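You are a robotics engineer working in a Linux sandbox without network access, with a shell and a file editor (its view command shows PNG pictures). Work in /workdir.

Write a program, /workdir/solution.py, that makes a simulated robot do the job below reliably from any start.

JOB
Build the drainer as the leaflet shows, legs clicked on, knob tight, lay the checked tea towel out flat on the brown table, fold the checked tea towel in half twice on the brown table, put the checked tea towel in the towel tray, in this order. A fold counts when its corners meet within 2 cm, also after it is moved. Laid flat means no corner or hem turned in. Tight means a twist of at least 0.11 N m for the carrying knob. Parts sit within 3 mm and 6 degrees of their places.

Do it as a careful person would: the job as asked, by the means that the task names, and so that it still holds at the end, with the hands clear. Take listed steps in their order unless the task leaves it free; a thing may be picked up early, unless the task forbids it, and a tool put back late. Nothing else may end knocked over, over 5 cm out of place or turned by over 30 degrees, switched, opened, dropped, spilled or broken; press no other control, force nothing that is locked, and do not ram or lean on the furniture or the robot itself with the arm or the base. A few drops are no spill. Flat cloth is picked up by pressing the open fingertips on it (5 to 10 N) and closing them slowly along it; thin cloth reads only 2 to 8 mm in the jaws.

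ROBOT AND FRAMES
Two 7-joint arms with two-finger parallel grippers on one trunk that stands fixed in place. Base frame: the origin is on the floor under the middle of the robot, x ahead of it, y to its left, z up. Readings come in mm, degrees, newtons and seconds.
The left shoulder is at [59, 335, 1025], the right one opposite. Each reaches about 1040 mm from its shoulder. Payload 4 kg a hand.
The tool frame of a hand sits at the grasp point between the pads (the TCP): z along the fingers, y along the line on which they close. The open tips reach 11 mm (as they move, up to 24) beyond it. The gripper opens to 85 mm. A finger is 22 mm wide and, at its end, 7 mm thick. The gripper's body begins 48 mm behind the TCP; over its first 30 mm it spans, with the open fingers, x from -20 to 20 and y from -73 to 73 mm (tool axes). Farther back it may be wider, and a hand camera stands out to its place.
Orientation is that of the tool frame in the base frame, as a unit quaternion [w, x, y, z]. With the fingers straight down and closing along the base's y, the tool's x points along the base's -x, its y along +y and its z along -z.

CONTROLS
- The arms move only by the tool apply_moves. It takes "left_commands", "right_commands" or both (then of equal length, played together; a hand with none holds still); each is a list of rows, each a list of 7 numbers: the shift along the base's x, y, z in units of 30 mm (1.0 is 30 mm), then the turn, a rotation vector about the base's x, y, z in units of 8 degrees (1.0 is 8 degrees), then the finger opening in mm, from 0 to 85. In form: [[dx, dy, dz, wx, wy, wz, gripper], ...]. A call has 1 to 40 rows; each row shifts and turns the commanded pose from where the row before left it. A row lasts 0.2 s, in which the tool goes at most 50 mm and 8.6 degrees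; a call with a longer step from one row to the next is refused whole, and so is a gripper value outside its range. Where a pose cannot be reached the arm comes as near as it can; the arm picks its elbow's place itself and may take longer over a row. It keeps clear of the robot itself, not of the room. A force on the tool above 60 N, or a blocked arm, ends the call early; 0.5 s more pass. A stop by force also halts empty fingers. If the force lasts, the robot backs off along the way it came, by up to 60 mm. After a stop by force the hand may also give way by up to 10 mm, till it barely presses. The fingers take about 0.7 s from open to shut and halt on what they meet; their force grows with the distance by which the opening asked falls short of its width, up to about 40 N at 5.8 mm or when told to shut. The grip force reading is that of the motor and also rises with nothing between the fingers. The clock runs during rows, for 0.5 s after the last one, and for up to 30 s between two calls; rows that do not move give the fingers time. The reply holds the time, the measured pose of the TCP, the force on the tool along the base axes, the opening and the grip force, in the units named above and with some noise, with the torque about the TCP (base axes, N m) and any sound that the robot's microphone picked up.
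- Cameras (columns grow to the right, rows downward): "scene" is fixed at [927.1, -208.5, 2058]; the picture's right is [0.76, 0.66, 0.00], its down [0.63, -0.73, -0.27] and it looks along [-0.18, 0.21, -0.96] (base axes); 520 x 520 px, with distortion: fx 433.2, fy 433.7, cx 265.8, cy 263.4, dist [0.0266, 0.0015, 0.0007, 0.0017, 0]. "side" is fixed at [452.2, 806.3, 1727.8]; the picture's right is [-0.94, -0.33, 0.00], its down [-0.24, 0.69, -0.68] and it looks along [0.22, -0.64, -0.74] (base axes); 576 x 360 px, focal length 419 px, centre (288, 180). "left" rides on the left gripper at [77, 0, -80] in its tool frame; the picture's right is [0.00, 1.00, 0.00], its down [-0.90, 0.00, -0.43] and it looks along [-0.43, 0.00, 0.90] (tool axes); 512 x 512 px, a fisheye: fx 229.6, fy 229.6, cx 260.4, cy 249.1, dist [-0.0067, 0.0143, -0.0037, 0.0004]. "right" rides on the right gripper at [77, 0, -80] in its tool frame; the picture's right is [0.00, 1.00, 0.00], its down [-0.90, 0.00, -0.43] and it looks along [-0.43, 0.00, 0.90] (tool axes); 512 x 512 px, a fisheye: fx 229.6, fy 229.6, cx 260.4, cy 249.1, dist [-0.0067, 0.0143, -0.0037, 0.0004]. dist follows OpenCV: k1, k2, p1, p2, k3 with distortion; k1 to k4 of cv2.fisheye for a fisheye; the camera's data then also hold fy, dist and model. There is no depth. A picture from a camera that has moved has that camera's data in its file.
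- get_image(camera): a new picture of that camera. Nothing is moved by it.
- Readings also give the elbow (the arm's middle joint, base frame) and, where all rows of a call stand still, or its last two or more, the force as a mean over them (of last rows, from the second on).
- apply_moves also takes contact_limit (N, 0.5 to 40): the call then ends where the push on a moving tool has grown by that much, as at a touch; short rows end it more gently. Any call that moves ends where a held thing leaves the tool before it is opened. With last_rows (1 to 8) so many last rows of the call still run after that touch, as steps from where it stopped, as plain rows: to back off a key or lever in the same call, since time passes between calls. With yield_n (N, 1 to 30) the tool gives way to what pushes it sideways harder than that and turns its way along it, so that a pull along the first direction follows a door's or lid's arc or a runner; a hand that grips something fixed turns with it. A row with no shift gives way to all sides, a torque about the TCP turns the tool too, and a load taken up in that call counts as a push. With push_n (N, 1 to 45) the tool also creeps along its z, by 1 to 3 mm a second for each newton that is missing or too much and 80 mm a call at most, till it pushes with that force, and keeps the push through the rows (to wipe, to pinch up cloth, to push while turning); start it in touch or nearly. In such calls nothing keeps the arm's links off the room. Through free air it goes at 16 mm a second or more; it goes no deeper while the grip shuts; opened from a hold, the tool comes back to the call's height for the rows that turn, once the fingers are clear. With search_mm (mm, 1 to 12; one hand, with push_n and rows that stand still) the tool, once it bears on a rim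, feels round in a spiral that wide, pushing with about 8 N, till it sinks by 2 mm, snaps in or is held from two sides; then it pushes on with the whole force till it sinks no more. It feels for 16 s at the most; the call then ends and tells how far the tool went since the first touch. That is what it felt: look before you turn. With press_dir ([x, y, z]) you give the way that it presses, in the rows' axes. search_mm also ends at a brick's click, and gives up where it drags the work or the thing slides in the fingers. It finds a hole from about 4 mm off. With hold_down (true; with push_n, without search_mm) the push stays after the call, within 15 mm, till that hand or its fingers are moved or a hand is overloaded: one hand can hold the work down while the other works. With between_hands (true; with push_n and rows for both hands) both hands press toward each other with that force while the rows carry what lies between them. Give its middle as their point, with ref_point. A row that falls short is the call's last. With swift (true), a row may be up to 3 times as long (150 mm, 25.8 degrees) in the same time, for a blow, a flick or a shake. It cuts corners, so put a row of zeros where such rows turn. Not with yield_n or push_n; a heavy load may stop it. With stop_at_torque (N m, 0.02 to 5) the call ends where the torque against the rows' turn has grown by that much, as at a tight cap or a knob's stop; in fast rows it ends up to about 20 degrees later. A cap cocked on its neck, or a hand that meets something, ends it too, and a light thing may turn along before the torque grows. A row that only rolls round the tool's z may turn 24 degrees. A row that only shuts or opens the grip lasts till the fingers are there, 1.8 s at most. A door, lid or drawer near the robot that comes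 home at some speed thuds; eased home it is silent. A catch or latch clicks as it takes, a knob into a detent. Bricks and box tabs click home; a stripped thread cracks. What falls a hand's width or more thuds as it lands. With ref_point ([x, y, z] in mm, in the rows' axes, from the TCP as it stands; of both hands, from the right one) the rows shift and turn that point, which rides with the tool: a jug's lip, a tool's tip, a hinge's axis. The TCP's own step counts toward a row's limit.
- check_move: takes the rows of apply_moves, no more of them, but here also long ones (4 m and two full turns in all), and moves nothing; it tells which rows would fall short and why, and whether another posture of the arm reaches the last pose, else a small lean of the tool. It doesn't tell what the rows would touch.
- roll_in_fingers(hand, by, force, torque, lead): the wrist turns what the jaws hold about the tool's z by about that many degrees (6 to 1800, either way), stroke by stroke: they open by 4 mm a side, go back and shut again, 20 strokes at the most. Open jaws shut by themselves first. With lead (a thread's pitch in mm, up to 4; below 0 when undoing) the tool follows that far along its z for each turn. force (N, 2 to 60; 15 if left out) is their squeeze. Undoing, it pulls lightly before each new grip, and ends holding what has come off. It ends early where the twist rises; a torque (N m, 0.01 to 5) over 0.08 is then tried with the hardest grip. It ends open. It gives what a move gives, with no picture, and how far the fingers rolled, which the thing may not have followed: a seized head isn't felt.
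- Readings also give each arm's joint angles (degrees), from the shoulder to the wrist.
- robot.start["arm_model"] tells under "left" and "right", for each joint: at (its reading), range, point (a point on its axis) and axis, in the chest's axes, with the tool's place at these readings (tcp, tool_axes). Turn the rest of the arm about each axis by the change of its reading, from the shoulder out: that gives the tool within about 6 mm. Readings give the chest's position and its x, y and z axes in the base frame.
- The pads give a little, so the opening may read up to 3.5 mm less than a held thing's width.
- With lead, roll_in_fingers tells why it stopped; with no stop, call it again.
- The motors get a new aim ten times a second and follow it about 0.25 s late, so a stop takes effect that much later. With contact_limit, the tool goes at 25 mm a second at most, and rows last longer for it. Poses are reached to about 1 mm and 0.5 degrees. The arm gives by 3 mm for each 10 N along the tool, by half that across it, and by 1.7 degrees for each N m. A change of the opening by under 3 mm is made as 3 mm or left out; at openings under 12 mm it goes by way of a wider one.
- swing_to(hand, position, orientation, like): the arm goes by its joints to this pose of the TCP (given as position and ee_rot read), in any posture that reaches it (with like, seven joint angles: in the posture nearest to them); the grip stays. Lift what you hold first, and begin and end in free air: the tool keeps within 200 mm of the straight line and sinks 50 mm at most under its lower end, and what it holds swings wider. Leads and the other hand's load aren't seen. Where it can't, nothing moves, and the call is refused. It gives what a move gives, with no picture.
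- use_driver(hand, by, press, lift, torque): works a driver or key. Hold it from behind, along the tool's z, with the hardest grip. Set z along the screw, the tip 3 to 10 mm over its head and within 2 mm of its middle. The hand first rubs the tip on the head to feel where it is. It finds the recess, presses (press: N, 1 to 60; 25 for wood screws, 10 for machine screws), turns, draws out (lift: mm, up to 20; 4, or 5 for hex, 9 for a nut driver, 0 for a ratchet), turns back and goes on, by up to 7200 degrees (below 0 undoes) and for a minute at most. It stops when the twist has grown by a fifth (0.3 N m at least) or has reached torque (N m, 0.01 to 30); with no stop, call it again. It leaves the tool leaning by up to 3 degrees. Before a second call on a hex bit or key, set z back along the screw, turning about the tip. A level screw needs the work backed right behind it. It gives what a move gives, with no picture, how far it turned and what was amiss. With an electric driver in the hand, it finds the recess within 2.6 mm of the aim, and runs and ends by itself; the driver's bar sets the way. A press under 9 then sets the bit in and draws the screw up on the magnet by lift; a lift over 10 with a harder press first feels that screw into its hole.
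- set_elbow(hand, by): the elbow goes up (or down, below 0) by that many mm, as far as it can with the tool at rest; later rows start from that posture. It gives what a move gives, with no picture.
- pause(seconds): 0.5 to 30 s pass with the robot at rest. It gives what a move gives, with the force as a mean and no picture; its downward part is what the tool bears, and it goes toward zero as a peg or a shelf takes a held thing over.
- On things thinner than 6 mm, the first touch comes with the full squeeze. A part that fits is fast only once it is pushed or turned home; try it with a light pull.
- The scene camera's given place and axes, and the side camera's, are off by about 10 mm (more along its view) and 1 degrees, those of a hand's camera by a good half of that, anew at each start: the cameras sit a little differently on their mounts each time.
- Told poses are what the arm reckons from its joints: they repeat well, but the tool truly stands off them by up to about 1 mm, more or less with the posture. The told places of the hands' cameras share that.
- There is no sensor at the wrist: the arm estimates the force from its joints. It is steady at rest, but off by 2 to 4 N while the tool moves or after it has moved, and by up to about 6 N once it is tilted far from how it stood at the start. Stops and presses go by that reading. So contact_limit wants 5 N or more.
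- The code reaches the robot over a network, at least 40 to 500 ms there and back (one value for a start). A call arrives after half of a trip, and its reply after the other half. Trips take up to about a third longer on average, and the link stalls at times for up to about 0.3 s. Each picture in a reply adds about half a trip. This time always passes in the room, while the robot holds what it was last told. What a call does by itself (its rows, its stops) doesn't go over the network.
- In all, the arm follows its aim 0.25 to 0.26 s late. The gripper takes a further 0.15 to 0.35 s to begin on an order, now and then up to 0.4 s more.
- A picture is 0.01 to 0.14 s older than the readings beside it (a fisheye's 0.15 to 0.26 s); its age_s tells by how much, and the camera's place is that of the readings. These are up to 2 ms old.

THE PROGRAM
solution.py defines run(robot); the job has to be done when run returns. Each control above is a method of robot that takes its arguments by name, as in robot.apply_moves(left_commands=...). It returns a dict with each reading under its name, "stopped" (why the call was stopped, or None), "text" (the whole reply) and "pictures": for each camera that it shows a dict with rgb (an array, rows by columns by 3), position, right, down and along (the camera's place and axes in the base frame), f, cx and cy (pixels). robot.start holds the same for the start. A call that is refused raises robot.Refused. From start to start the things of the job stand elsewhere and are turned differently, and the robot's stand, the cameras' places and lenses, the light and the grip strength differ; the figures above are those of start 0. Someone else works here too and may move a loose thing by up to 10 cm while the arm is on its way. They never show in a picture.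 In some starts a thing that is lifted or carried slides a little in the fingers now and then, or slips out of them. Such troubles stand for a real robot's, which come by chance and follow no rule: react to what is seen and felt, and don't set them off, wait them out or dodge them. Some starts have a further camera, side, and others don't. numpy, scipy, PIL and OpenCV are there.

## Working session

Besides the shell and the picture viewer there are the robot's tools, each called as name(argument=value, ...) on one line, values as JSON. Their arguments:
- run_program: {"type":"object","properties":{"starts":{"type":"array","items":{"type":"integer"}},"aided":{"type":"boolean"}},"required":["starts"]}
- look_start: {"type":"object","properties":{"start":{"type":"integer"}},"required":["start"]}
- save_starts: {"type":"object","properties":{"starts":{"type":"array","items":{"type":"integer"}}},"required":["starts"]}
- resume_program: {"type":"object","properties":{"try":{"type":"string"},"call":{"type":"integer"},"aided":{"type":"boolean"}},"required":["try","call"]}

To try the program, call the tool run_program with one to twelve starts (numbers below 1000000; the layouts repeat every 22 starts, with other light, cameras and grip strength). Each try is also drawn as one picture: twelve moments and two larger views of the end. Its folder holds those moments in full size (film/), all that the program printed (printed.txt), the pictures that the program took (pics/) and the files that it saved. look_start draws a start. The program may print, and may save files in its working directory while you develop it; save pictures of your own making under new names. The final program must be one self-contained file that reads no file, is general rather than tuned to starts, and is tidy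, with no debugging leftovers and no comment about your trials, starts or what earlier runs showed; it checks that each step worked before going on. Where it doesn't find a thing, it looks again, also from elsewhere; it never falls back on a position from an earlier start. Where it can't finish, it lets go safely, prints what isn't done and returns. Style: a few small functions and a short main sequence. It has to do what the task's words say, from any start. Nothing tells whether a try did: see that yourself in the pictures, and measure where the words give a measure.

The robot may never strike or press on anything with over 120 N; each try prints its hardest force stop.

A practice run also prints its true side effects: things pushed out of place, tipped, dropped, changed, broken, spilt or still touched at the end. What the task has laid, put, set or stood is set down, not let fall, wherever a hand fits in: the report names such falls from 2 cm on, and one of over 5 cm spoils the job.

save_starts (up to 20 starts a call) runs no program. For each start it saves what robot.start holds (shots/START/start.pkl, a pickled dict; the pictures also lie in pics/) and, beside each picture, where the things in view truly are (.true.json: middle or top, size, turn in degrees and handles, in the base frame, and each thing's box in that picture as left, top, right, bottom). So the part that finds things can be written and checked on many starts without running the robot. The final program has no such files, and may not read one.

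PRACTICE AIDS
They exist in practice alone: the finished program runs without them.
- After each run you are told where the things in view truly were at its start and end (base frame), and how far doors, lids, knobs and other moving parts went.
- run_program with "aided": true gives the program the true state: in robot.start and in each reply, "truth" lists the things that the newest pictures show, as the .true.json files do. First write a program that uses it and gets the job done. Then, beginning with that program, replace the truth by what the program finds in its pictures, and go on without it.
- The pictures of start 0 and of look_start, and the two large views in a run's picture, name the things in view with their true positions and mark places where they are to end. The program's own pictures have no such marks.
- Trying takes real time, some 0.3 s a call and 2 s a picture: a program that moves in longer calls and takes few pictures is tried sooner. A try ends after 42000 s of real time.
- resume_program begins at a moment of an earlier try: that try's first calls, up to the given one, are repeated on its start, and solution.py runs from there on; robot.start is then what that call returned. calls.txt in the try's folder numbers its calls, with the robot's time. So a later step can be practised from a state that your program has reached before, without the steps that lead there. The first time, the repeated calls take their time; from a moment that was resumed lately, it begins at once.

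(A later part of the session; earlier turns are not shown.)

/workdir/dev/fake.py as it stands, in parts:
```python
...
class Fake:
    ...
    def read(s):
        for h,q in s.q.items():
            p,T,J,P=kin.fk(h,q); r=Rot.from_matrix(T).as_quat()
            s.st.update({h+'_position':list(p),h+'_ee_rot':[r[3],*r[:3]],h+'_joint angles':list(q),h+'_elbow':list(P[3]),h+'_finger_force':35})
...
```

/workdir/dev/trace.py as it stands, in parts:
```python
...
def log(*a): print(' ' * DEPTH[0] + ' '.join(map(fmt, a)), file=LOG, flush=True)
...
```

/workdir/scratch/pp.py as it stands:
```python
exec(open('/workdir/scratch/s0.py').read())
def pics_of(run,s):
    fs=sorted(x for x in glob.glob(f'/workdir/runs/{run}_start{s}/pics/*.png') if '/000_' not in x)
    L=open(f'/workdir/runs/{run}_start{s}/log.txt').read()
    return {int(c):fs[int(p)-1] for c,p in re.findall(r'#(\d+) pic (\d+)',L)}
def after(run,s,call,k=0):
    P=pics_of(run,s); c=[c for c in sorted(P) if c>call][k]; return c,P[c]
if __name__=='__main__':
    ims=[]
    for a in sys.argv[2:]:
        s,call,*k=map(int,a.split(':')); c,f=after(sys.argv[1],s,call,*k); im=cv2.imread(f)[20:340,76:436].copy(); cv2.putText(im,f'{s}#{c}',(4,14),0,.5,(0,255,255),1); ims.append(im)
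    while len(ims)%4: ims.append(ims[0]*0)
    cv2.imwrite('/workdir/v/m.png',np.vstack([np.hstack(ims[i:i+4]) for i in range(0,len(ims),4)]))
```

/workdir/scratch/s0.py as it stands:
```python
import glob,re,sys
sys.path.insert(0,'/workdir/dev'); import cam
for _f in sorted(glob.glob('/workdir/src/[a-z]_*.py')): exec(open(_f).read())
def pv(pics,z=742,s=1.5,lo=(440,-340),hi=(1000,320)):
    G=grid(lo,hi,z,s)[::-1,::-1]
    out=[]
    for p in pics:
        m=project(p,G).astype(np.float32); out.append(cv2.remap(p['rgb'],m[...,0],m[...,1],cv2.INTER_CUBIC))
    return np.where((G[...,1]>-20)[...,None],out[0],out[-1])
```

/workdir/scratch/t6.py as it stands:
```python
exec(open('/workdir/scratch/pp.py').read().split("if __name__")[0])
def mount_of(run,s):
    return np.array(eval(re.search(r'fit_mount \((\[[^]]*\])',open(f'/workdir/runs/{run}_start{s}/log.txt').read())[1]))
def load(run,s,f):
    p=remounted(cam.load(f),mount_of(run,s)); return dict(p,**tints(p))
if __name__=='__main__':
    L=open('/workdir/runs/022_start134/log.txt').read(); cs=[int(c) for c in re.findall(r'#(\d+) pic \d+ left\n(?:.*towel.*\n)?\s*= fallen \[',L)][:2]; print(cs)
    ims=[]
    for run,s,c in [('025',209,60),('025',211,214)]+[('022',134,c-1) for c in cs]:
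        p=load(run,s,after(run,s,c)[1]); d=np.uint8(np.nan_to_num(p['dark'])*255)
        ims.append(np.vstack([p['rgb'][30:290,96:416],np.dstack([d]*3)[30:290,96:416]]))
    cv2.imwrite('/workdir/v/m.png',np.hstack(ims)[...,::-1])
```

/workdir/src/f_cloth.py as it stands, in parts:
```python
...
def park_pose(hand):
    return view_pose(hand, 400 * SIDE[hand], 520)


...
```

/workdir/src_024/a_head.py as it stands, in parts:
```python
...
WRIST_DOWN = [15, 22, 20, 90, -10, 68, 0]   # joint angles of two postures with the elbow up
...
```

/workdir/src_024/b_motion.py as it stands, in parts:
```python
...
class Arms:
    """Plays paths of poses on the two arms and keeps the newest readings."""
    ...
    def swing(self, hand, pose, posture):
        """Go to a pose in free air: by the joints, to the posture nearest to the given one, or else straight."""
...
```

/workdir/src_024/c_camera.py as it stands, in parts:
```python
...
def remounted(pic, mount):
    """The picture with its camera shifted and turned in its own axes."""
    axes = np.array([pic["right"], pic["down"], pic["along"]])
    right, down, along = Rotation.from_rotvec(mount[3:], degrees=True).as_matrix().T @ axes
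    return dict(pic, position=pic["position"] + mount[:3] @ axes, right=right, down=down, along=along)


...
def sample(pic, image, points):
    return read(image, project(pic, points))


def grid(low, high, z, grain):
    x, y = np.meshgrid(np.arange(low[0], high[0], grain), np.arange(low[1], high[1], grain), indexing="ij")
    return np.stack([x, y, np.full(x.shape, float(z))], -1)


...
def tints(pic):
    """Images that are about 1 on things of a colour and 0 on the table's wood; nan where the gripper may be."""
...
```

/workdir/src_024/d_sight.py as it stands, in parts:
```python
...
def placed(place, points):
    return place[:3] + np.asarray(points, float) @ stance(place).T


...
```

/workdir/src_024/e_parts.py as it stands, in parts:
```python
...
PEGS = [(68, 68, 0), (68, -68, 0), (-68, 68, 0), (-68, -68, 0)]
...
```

View /workdir/v/m.png

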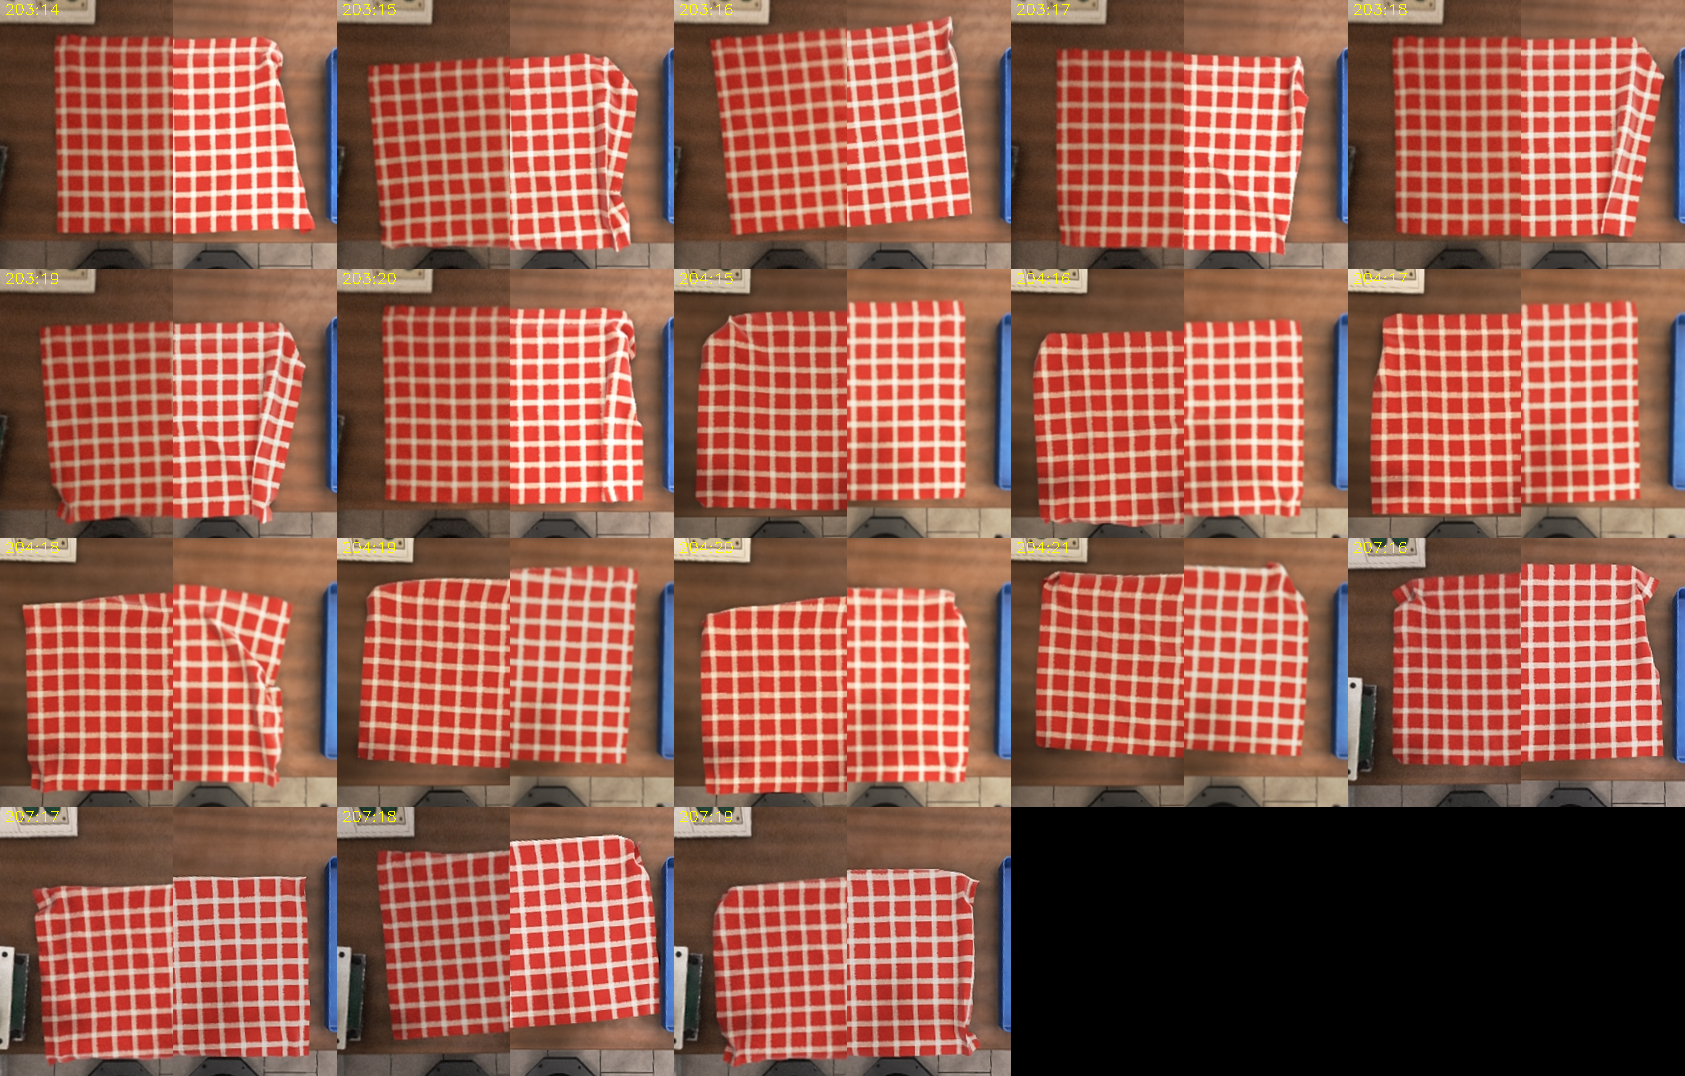

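```bash
cd /workdir && python3 - <<'E'
import sys,json,numpy as np,pickle,glob
sys.path.insert(0,'dev'); import kin
exec(open('scratch/s0.py').read())
from fake import Fake
F=Fake(0,q={'left':[136,-46,81,91,45,95,126],'right':[-7.4,18.4,-44.6,83.7,12.9,83.1,142.8]},verbose=True)
print(np.int32(F.st['left_position']),np.int32(F.st['left_elbow']))
A=Arms(F); print(A.aim); q0=F.q['left'].copy(); A.swing('left',park_pose('left'),WRIST_DOWN); q1=F.q['left']
for t in np.linspace(0,1,6):
    p,T,J,P=kin.fk('left',q0+(q1-q0)*t); print(np.int32(p),np.int32(P[3]),np.round(T[:,2],2))
for n in range(22):
    T=json.load(open(f'shots/{n}/pics/000_scene.true.json'))['things']
    d={}
    for t in T:
        c=t.get('centre') or t.get('top')
        d.setdefault(t['name'].split()[-1],[]).append('%d,%d'%tuple(c[:2]))
    print(n,*(k[:2]+':'+' '.join(d[k]) for k in ('base','plate','ring','knob','leg','cup') if k in d))
E
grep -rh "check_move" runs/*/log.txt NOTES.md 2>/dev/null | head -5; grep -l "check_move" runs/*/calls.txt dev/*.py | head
```

```text
[ 466  271 1048] [ 282  529 1321]
{'left': array([ 4.66233930e+02,  2.71601829e+02,  1.02428106e+03,  9.46283460e-01,
        6.47054301e-03, -9.37272619e-01]), 'right': array([ 4.31425769e+02, -1.59119758e+02,  1.05599539e+03,  7.22681693e-02,
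        5.04858101e-02,  3.54792250e-02])}
swing left [ 6 15 21 94 -9 61 17] [ 175  322 1429] off line 144 sink 0
[ 466  271 1048] [ 282  529 1321] [ 0.   -0.02 -1.  ]
[ 442  314 1132] [ 147  541 1378] [ 0.18 -0.09 -0.98]
[ 425  321 1175] [  53  478 1418] [ 0.31 -0.05 -0.95]
[ 440  317 1166] [  33  385 1441] [ 0.33  0.03 -0.94]
[ 480  339 1108] [  87  320 1444] [ 0.26  0.06 -0.96]
[ 515  399 1019] [ 175  322 1429] [ 0.17  0.   -0.98]
0 ba:610,358 pl:809,374 ri:548,-72 kn:608,-14 le:673,219 605,56 572,240 644,44 cu:725,188 617,175 708,84 652,-84
1 ba:622,393 pl:807,372 ri:584,-109 kn:597,55 le:557,236 523,221 634,268 660,-17 cu:752,180 640,173 665,57 656,-100
2 ba:617,394 pl:809,345 ri:535,45 kn:651,14 le:534,238 579,164 536,123 609,-37 cu:647,204 723,116 641,85 682,-132
3 ba:618,369 pl:809,372 ri:557,-126 kn:559,5 le:543,226 592,142 561,179 678,121 cu:679,214 707,41 699,-43 705,-135
4 ba:598,336 pl:797,402 ri:581,-117 kn:596,56 le:555,217 653,184 583,142 571,-7 cu:763,250 677,112 673,24 709,-93
5 ba:610,387 pl:807,385 ri:601,-87 kn:541,10 le:677,246 545,202 544,149 524,70 cu:712,79 621,170 616,25 714,-106
6 ba:621,420 pl:811,383 ri:648,-171 kn:623,81 le:552,275 624,291 557,232 616,141 cu:623,234 720,96 659,21 656,-65
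7 ba:601,355 pl:801,321 ri:535,-43 kn:613,21 le:590,191 590,105 551,20 588,155 cu:661,215 704,38 656,128 662,-56
8 ba:610,360 pl:810,319 ri:561,87 kn:599,25 le:664,200 562,227 556,186 634,-36 cu:724,118 631,127 685,30 674,-100
9 ba:615,342 pl:803,315 ri:596,12 kn:655,35 le:596,200 544,212 531,24 543,60 cu:671,199 619,129 728,84 663,-60
10 ba:613,371 pl:823,326 ri:602,-139 kn:613,-30 le:535,222 659,122 572,253 580,90 cu:636,225 722,146 703,-31 693,50
11 ba:612,368 pl:818,341 ri:562,-62 kn:558,27 le:618,228 536,220 592,187 526,143 cu:720,170 627,128 728,85 653,-91
12 ba:621,352 pl:807,352 ri:630,-129 kn:552,20 le:592,149 532,180 685,6 570,63 cu:720,103 658,212 717,-66 625,50
13 ba:627,373 pl:812,411 ri:627,-177 kn:561,27 le:589,203 535,244 602,256 681,-2 cu:665,212 706,61 641,129 641,-75
14 ba:608,363 pl:816,372 ri:617,-59 kn:612,95 le:594,210 540,233 655,239 579,43 cu:722,223 707,136 687,25 683,-106
15 ba:622,400 pl:812,355 ri:565,-116 kn:634,-72 le:662,246 607,260 605,80 615,-20 cu:753,220 673,115 675,31 716,-141
16 ba:618,418 pl:812,379 ri:553,-57 kn:558,16 le:594,123 590,245 523,144 532,74 cu:708,165 624,180 624,37 652,-111
17 ba:616,348 pl:813,370 ri:563,63 kn:566,7 le:597,193 560,169 546,133 682,94 cu:681,200 615,127 682,32 714,-74
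18 ba:614,362 pl:810,387 ri:623,-82 kn:553,23 le:615,206 533,189 613,167 684,54 cu:711,114 609,108 622,37 714,-56
19 ba:614,406 pl:817,376 ri:596,-49 kn:599,10 le:593,234 530,199 565,168 681,-3 cu:711,206 636,123 713,98 653,-121
20 ba:614,421 pl:818,348 ri:633,-123 kn:615,-35 le:632,192 627,274 589,228 602,147 cu:723,211 662,120 706,-39 678,44
21 ba:614,411 pl:811,269 ri:580,-81 kn:639,-95 le:566,243 549,164 546,15 668,-34 cu:655,260 705,33 671,124 620,52
```

```bash
cd /workdir && cat > scratch/t7.py <<'E'
exec(open('/workdir/scratch/t6.py').read().split("if __name__")[0])
def marks(run,s):
    L=open(f'/workdir/runs/{run}_start{s}/log.txt').read().split('\n'); out=[]; last=None; tag=None
    for l in L:
        m=re.search(r'#(\d+) pic',l)
        if m: last=int(m[1])
        m=re.search(r'> (put_on +\w+|put_plate_on|try_plate)',l)
        if m: tag=m[1].split()[-1]
        m=re.search(r'< locate (\[.*\])',l)
        if m: out.append((tag,last,np.array(eval(m[1]))))
    return out
def norm(pic):
    rgb = cv2.GaussianBlur(pic["rgb"].astype(np.float32), (0, 0), 0.5) + 4
    warm, yellow = np.moveaxis(np.log(rgb[..., :2] / rgb[..., 1:]), -1, 0)
    wood = (abs(warm - 0.35) < 0.17) & (abs(yellow - 0.27) < 0.15) & (rgb[..., 0] > 60)
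    return rgb / np.median(rgb[wood], axis=0)
if __name__=='__main__':
    rows=[]
    for s in (201,202,203,204,205,206,207,208):
        M=marks('025',s); P=pics_of('025',s)
        t,c,pl=[m for m in M if m[0]=='put_plate_on'][0]; p=load('025',s,P[c]); N=norm(p)
        def st(pts):
            v=np.stack([sample(p,N[...,k],np.array(pts,float)) for k in range(3)],-1); return np.round(np.percentile(v,[10,50,90],axis=0)[:,[0,2]].T,1).tolist()
        legs=[placed(pl,np.add(g,[0,0,z])) for g in PEGS for z in (15,25,35,45,52)]
        floor=placed(pl,grid((-55,-55),(55,55),-8,6).reshape(-1,3))
        print(s,'leg r,b',st(legs),'floor',st(floor))
        t,c,pl2=[m for m in M if m[0]=='cup'][0]; p2=load('025',s,P[c])
        rows.append(np.vstack([p['rgb'][40:290,150:370],p2['rgb'][40:290,150:370]]))
    cv2.imwrite('/workdir/v/m.png',np.hstack(rows)[...,::-1])
E
python3 scratch/t7.py
```

```text
Traceback (most recent call last):
  File "/workdir/scratch/t7.py", line 1, in <module>
    exec(open('/workdir/scratch/t6.py').read().split("if __name__")[0])
    ~~~~^^^^^^^^^^^^^^^^^^^^^^^^^^^^^^^^^^^^^^^^^^^^^^^^^^^^^^^^^^^^^^^
  File "<string>", line 1
    exec(open('/workdir/scratch/pp.py').read().split("
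                                                     ^
SyntaxError: unterminated string literal (detected at line 1)
```

View /workdir/v/m.png

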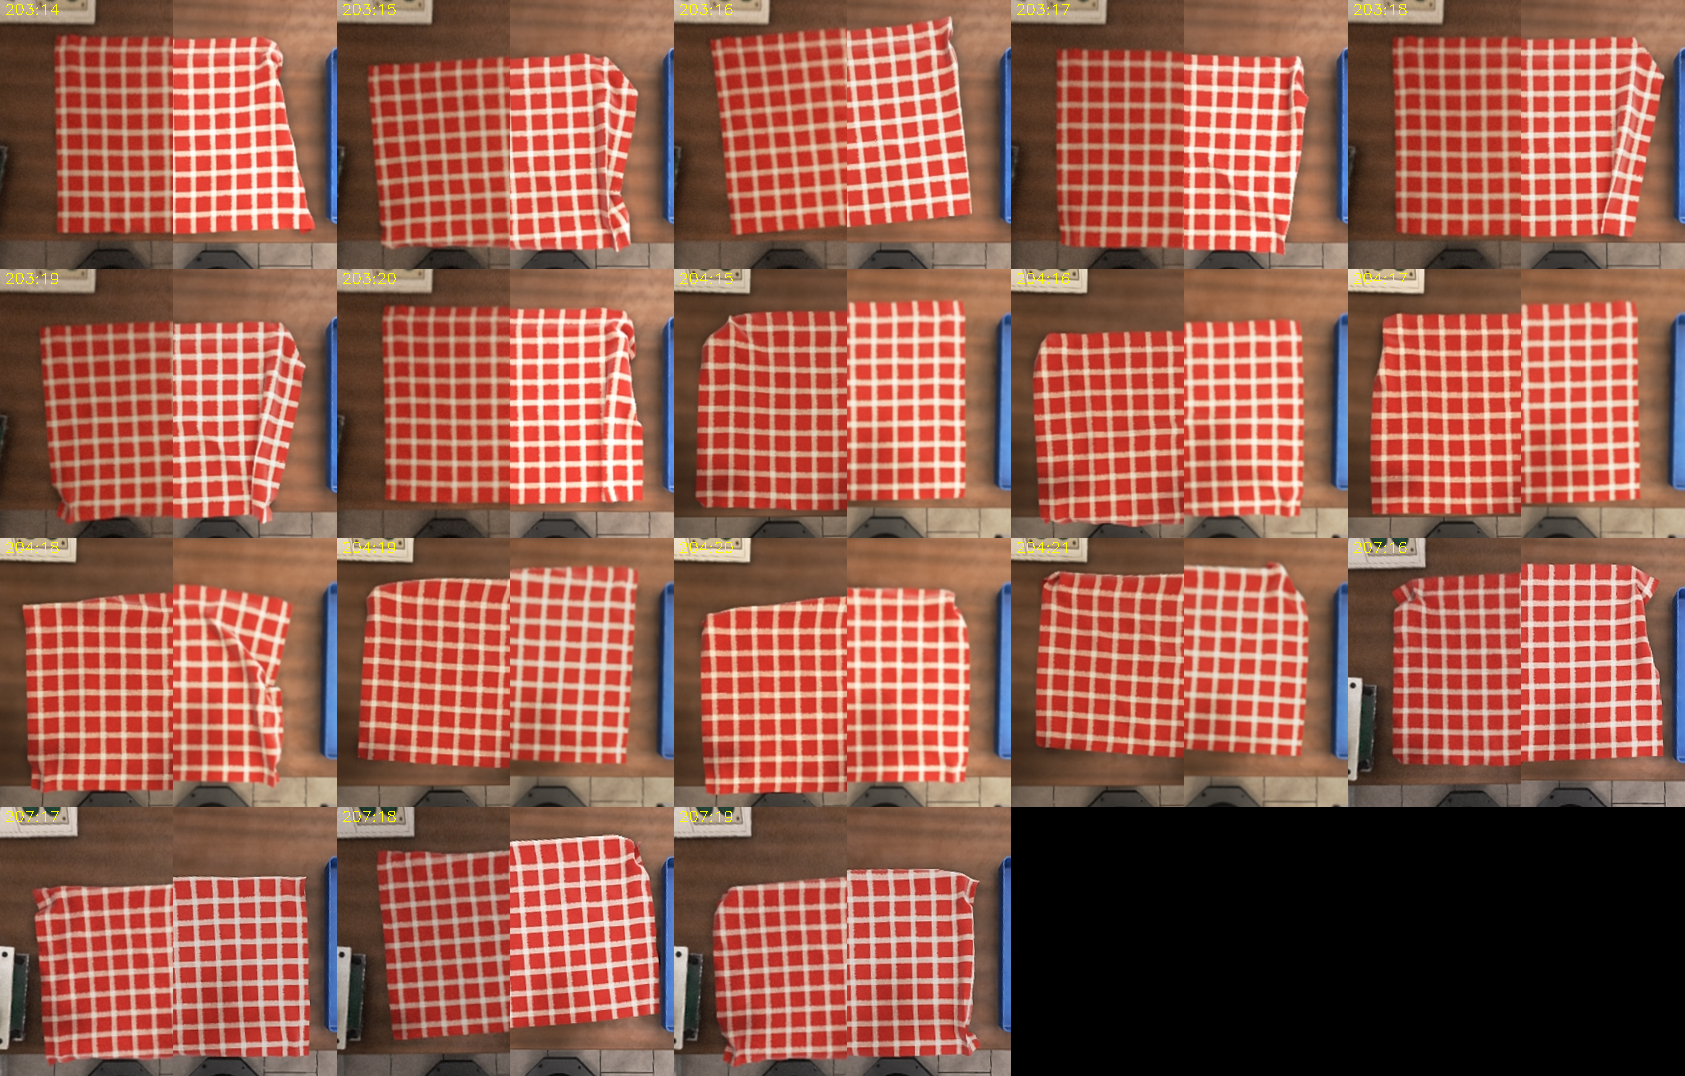

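```bash
cd /workdir && cat > scratch/lib.py <<'E'
exec(open('/workdir/scratch/s0.py').read())
def pics_of(run,s):
    fs=sorted(x for x in glob.glob(f'/workdir/runs/{run}_start{s}/pics/*.png') if '/000_' not in x)
    L=open(f'/workdir/runs/{run}_start{s}/log.txt').read()
    return {int(c):fs[int(p)-1] for c,p in re.findall(r'#(\d+) pic (\d+)',L)}
def after(run,s,call,k=0):
    P=pics_of(run,s); c=[c for c in sorted(P) if c>call][k]; return c,P[c]
def mount_of(run,s):
    return np.array(eval(re.search(r'fit_mount \((\[[^]]*\])',open(f'/workdir/runs/{run}_start{s}/log.txt').read())[1]))
def load(run,s,f):
    p=remounted(cam.load(f),mount_of(run,s)); return dict(p,**tints(p))
def marks(run,s):
    L=open(f'/workdir/runs/{run}_start{s}/log.txt').read().split('\n'); out=[]; last=None; tag=None
    for l in L:
        m=re.search(r'#(\d+) pic',l)
        if m: last=int(m[1])
        m=re.search(r'> (put_on +\w+|put_plate_on|try_plate)',l)
        if m: tag=m[1].split()[-1]
        m=re.search(r'< locate (\[.*\])',l)
        if m: out.append((tag,last,np.array(eval(m[1]))))
    return out
def norm(pic):
    rgb = cv2.GaussianBlur(pic["rgb"].astype(np.float32), (0, 0), 0.5) + 4
    warm, yellow = np.moveaxis(np.log(rgb[..., :2] / rgb[..., 1:]), -1, 0)
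    wood = (abs(warm - 0.35) < 0.17) & (abs(yellow - 0.27) < 0.15) & (rgb[..., 0] > 60)
    return rgb / np.median(rgb[wood], axis=0)
def save(ims,cols,name='m'):
    ims=[np.dstack([np.uint8(np.clip(np.nan_to_num(i),0,1)*255)]*3) if i.ndim==2 else i for i in ims]
    while len(ims)%cols: ims.append(ims[0]*0)
    cv2.imwrite(f'/workdir/v/{name}.png',np.vstack([np.hstack(ims[i:i+cols]) for i in range(0,len(ims),cols)])[...,::-1])
E
cat > scratch/t7.py <<'E'
exec(open('/workdir/scratch/lib.py').read())
rows=[]
for s in (201,202,203,204,205,206,207,208):
    M=marks('025',s); P=pics_of('025',s)
    t,c,pl=[m for m in M if m[0]=='put_plate_on'][0]; p=load('025',s,P[c]); N=norm(p)
    def st(pts):
        v=np.stack([sample(p,N[...,k],np.array(pts,float)) for k in range(3)],-1); return np.round(np.percentile(v,[10,50,90],axis=0)[:,[0,2]].T,1).tolist()
    legs=[placed(pl,np.add(g,[0,0,z])) for g in PEGS for z in (15,25,35,45,52)]
    floor=placed(pl,grid((-55,-55),(55,55),-8,6).reshape(-1,3))
    print(s,'leg r,b',st(legs),'floor',st(floor))
    t,c,pl2=[m for m in M if m[0]=='cup'][0]; p2=load('025',s,P[c])
    rows.append(np.vstack([p['rgb'][40:290,150:370],p2['rgb'][40:290,150:370]]))
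save(rows,8)
E
python3 scratch/t7.py
```

```text
201 leg r,b [[0.2, 0.4, 0.5], [0.4, 0.6, 0.8]] floor [[1.4, 1.6, 1.6], [2.4, 2.9, 2.9]]
202 leg r,b [[0.3, 0.4, 0.4], [0.4, 0.6, 0.6]] floor [[1.8, 2.2, 2.3], [2.7, 3.8, 4.4]]
203 leg r,b [[0.3, 0.3, 0.4], [0.4, 0.5, 0.6]] floor [[1.7, 1.9, 2.2], [2.4, 3.0, 3.8]]
204 leg r,b [[0.2, 0.3, 0.4], [0.4, 0.5, 0.6]] floor [[1.5, 2.1, 2.4], [2.2, 3.3, 4.3]]
205 leg r,b [[0.3, 0.4, 0.4], [0.5, 0.7, 0.7]] floor [[1.7, 2.0, 2.2], [2.9, 3.6, 4.0]]
206 leg r,b [[0.3, 0.4, 0.5], [0.6, 0.7, 0.9]] floor [[1.7, 2.2, 3.1], [2.7, 3.6, 5.6]]
207 leg r,b [[0.3, 0.4, 0.5], [0.4, 0.6, 0.8]] floor [[1.8, 2.2, 2.6], [3.0, 3.9, 4.6]]
208 leg r,b [[0.3, 0.4, 0.5], [0.5, 0.7, 0.8]] floor [[1.9, 2.4, 2.4], [3.2, 3.9, 3.9]]
```

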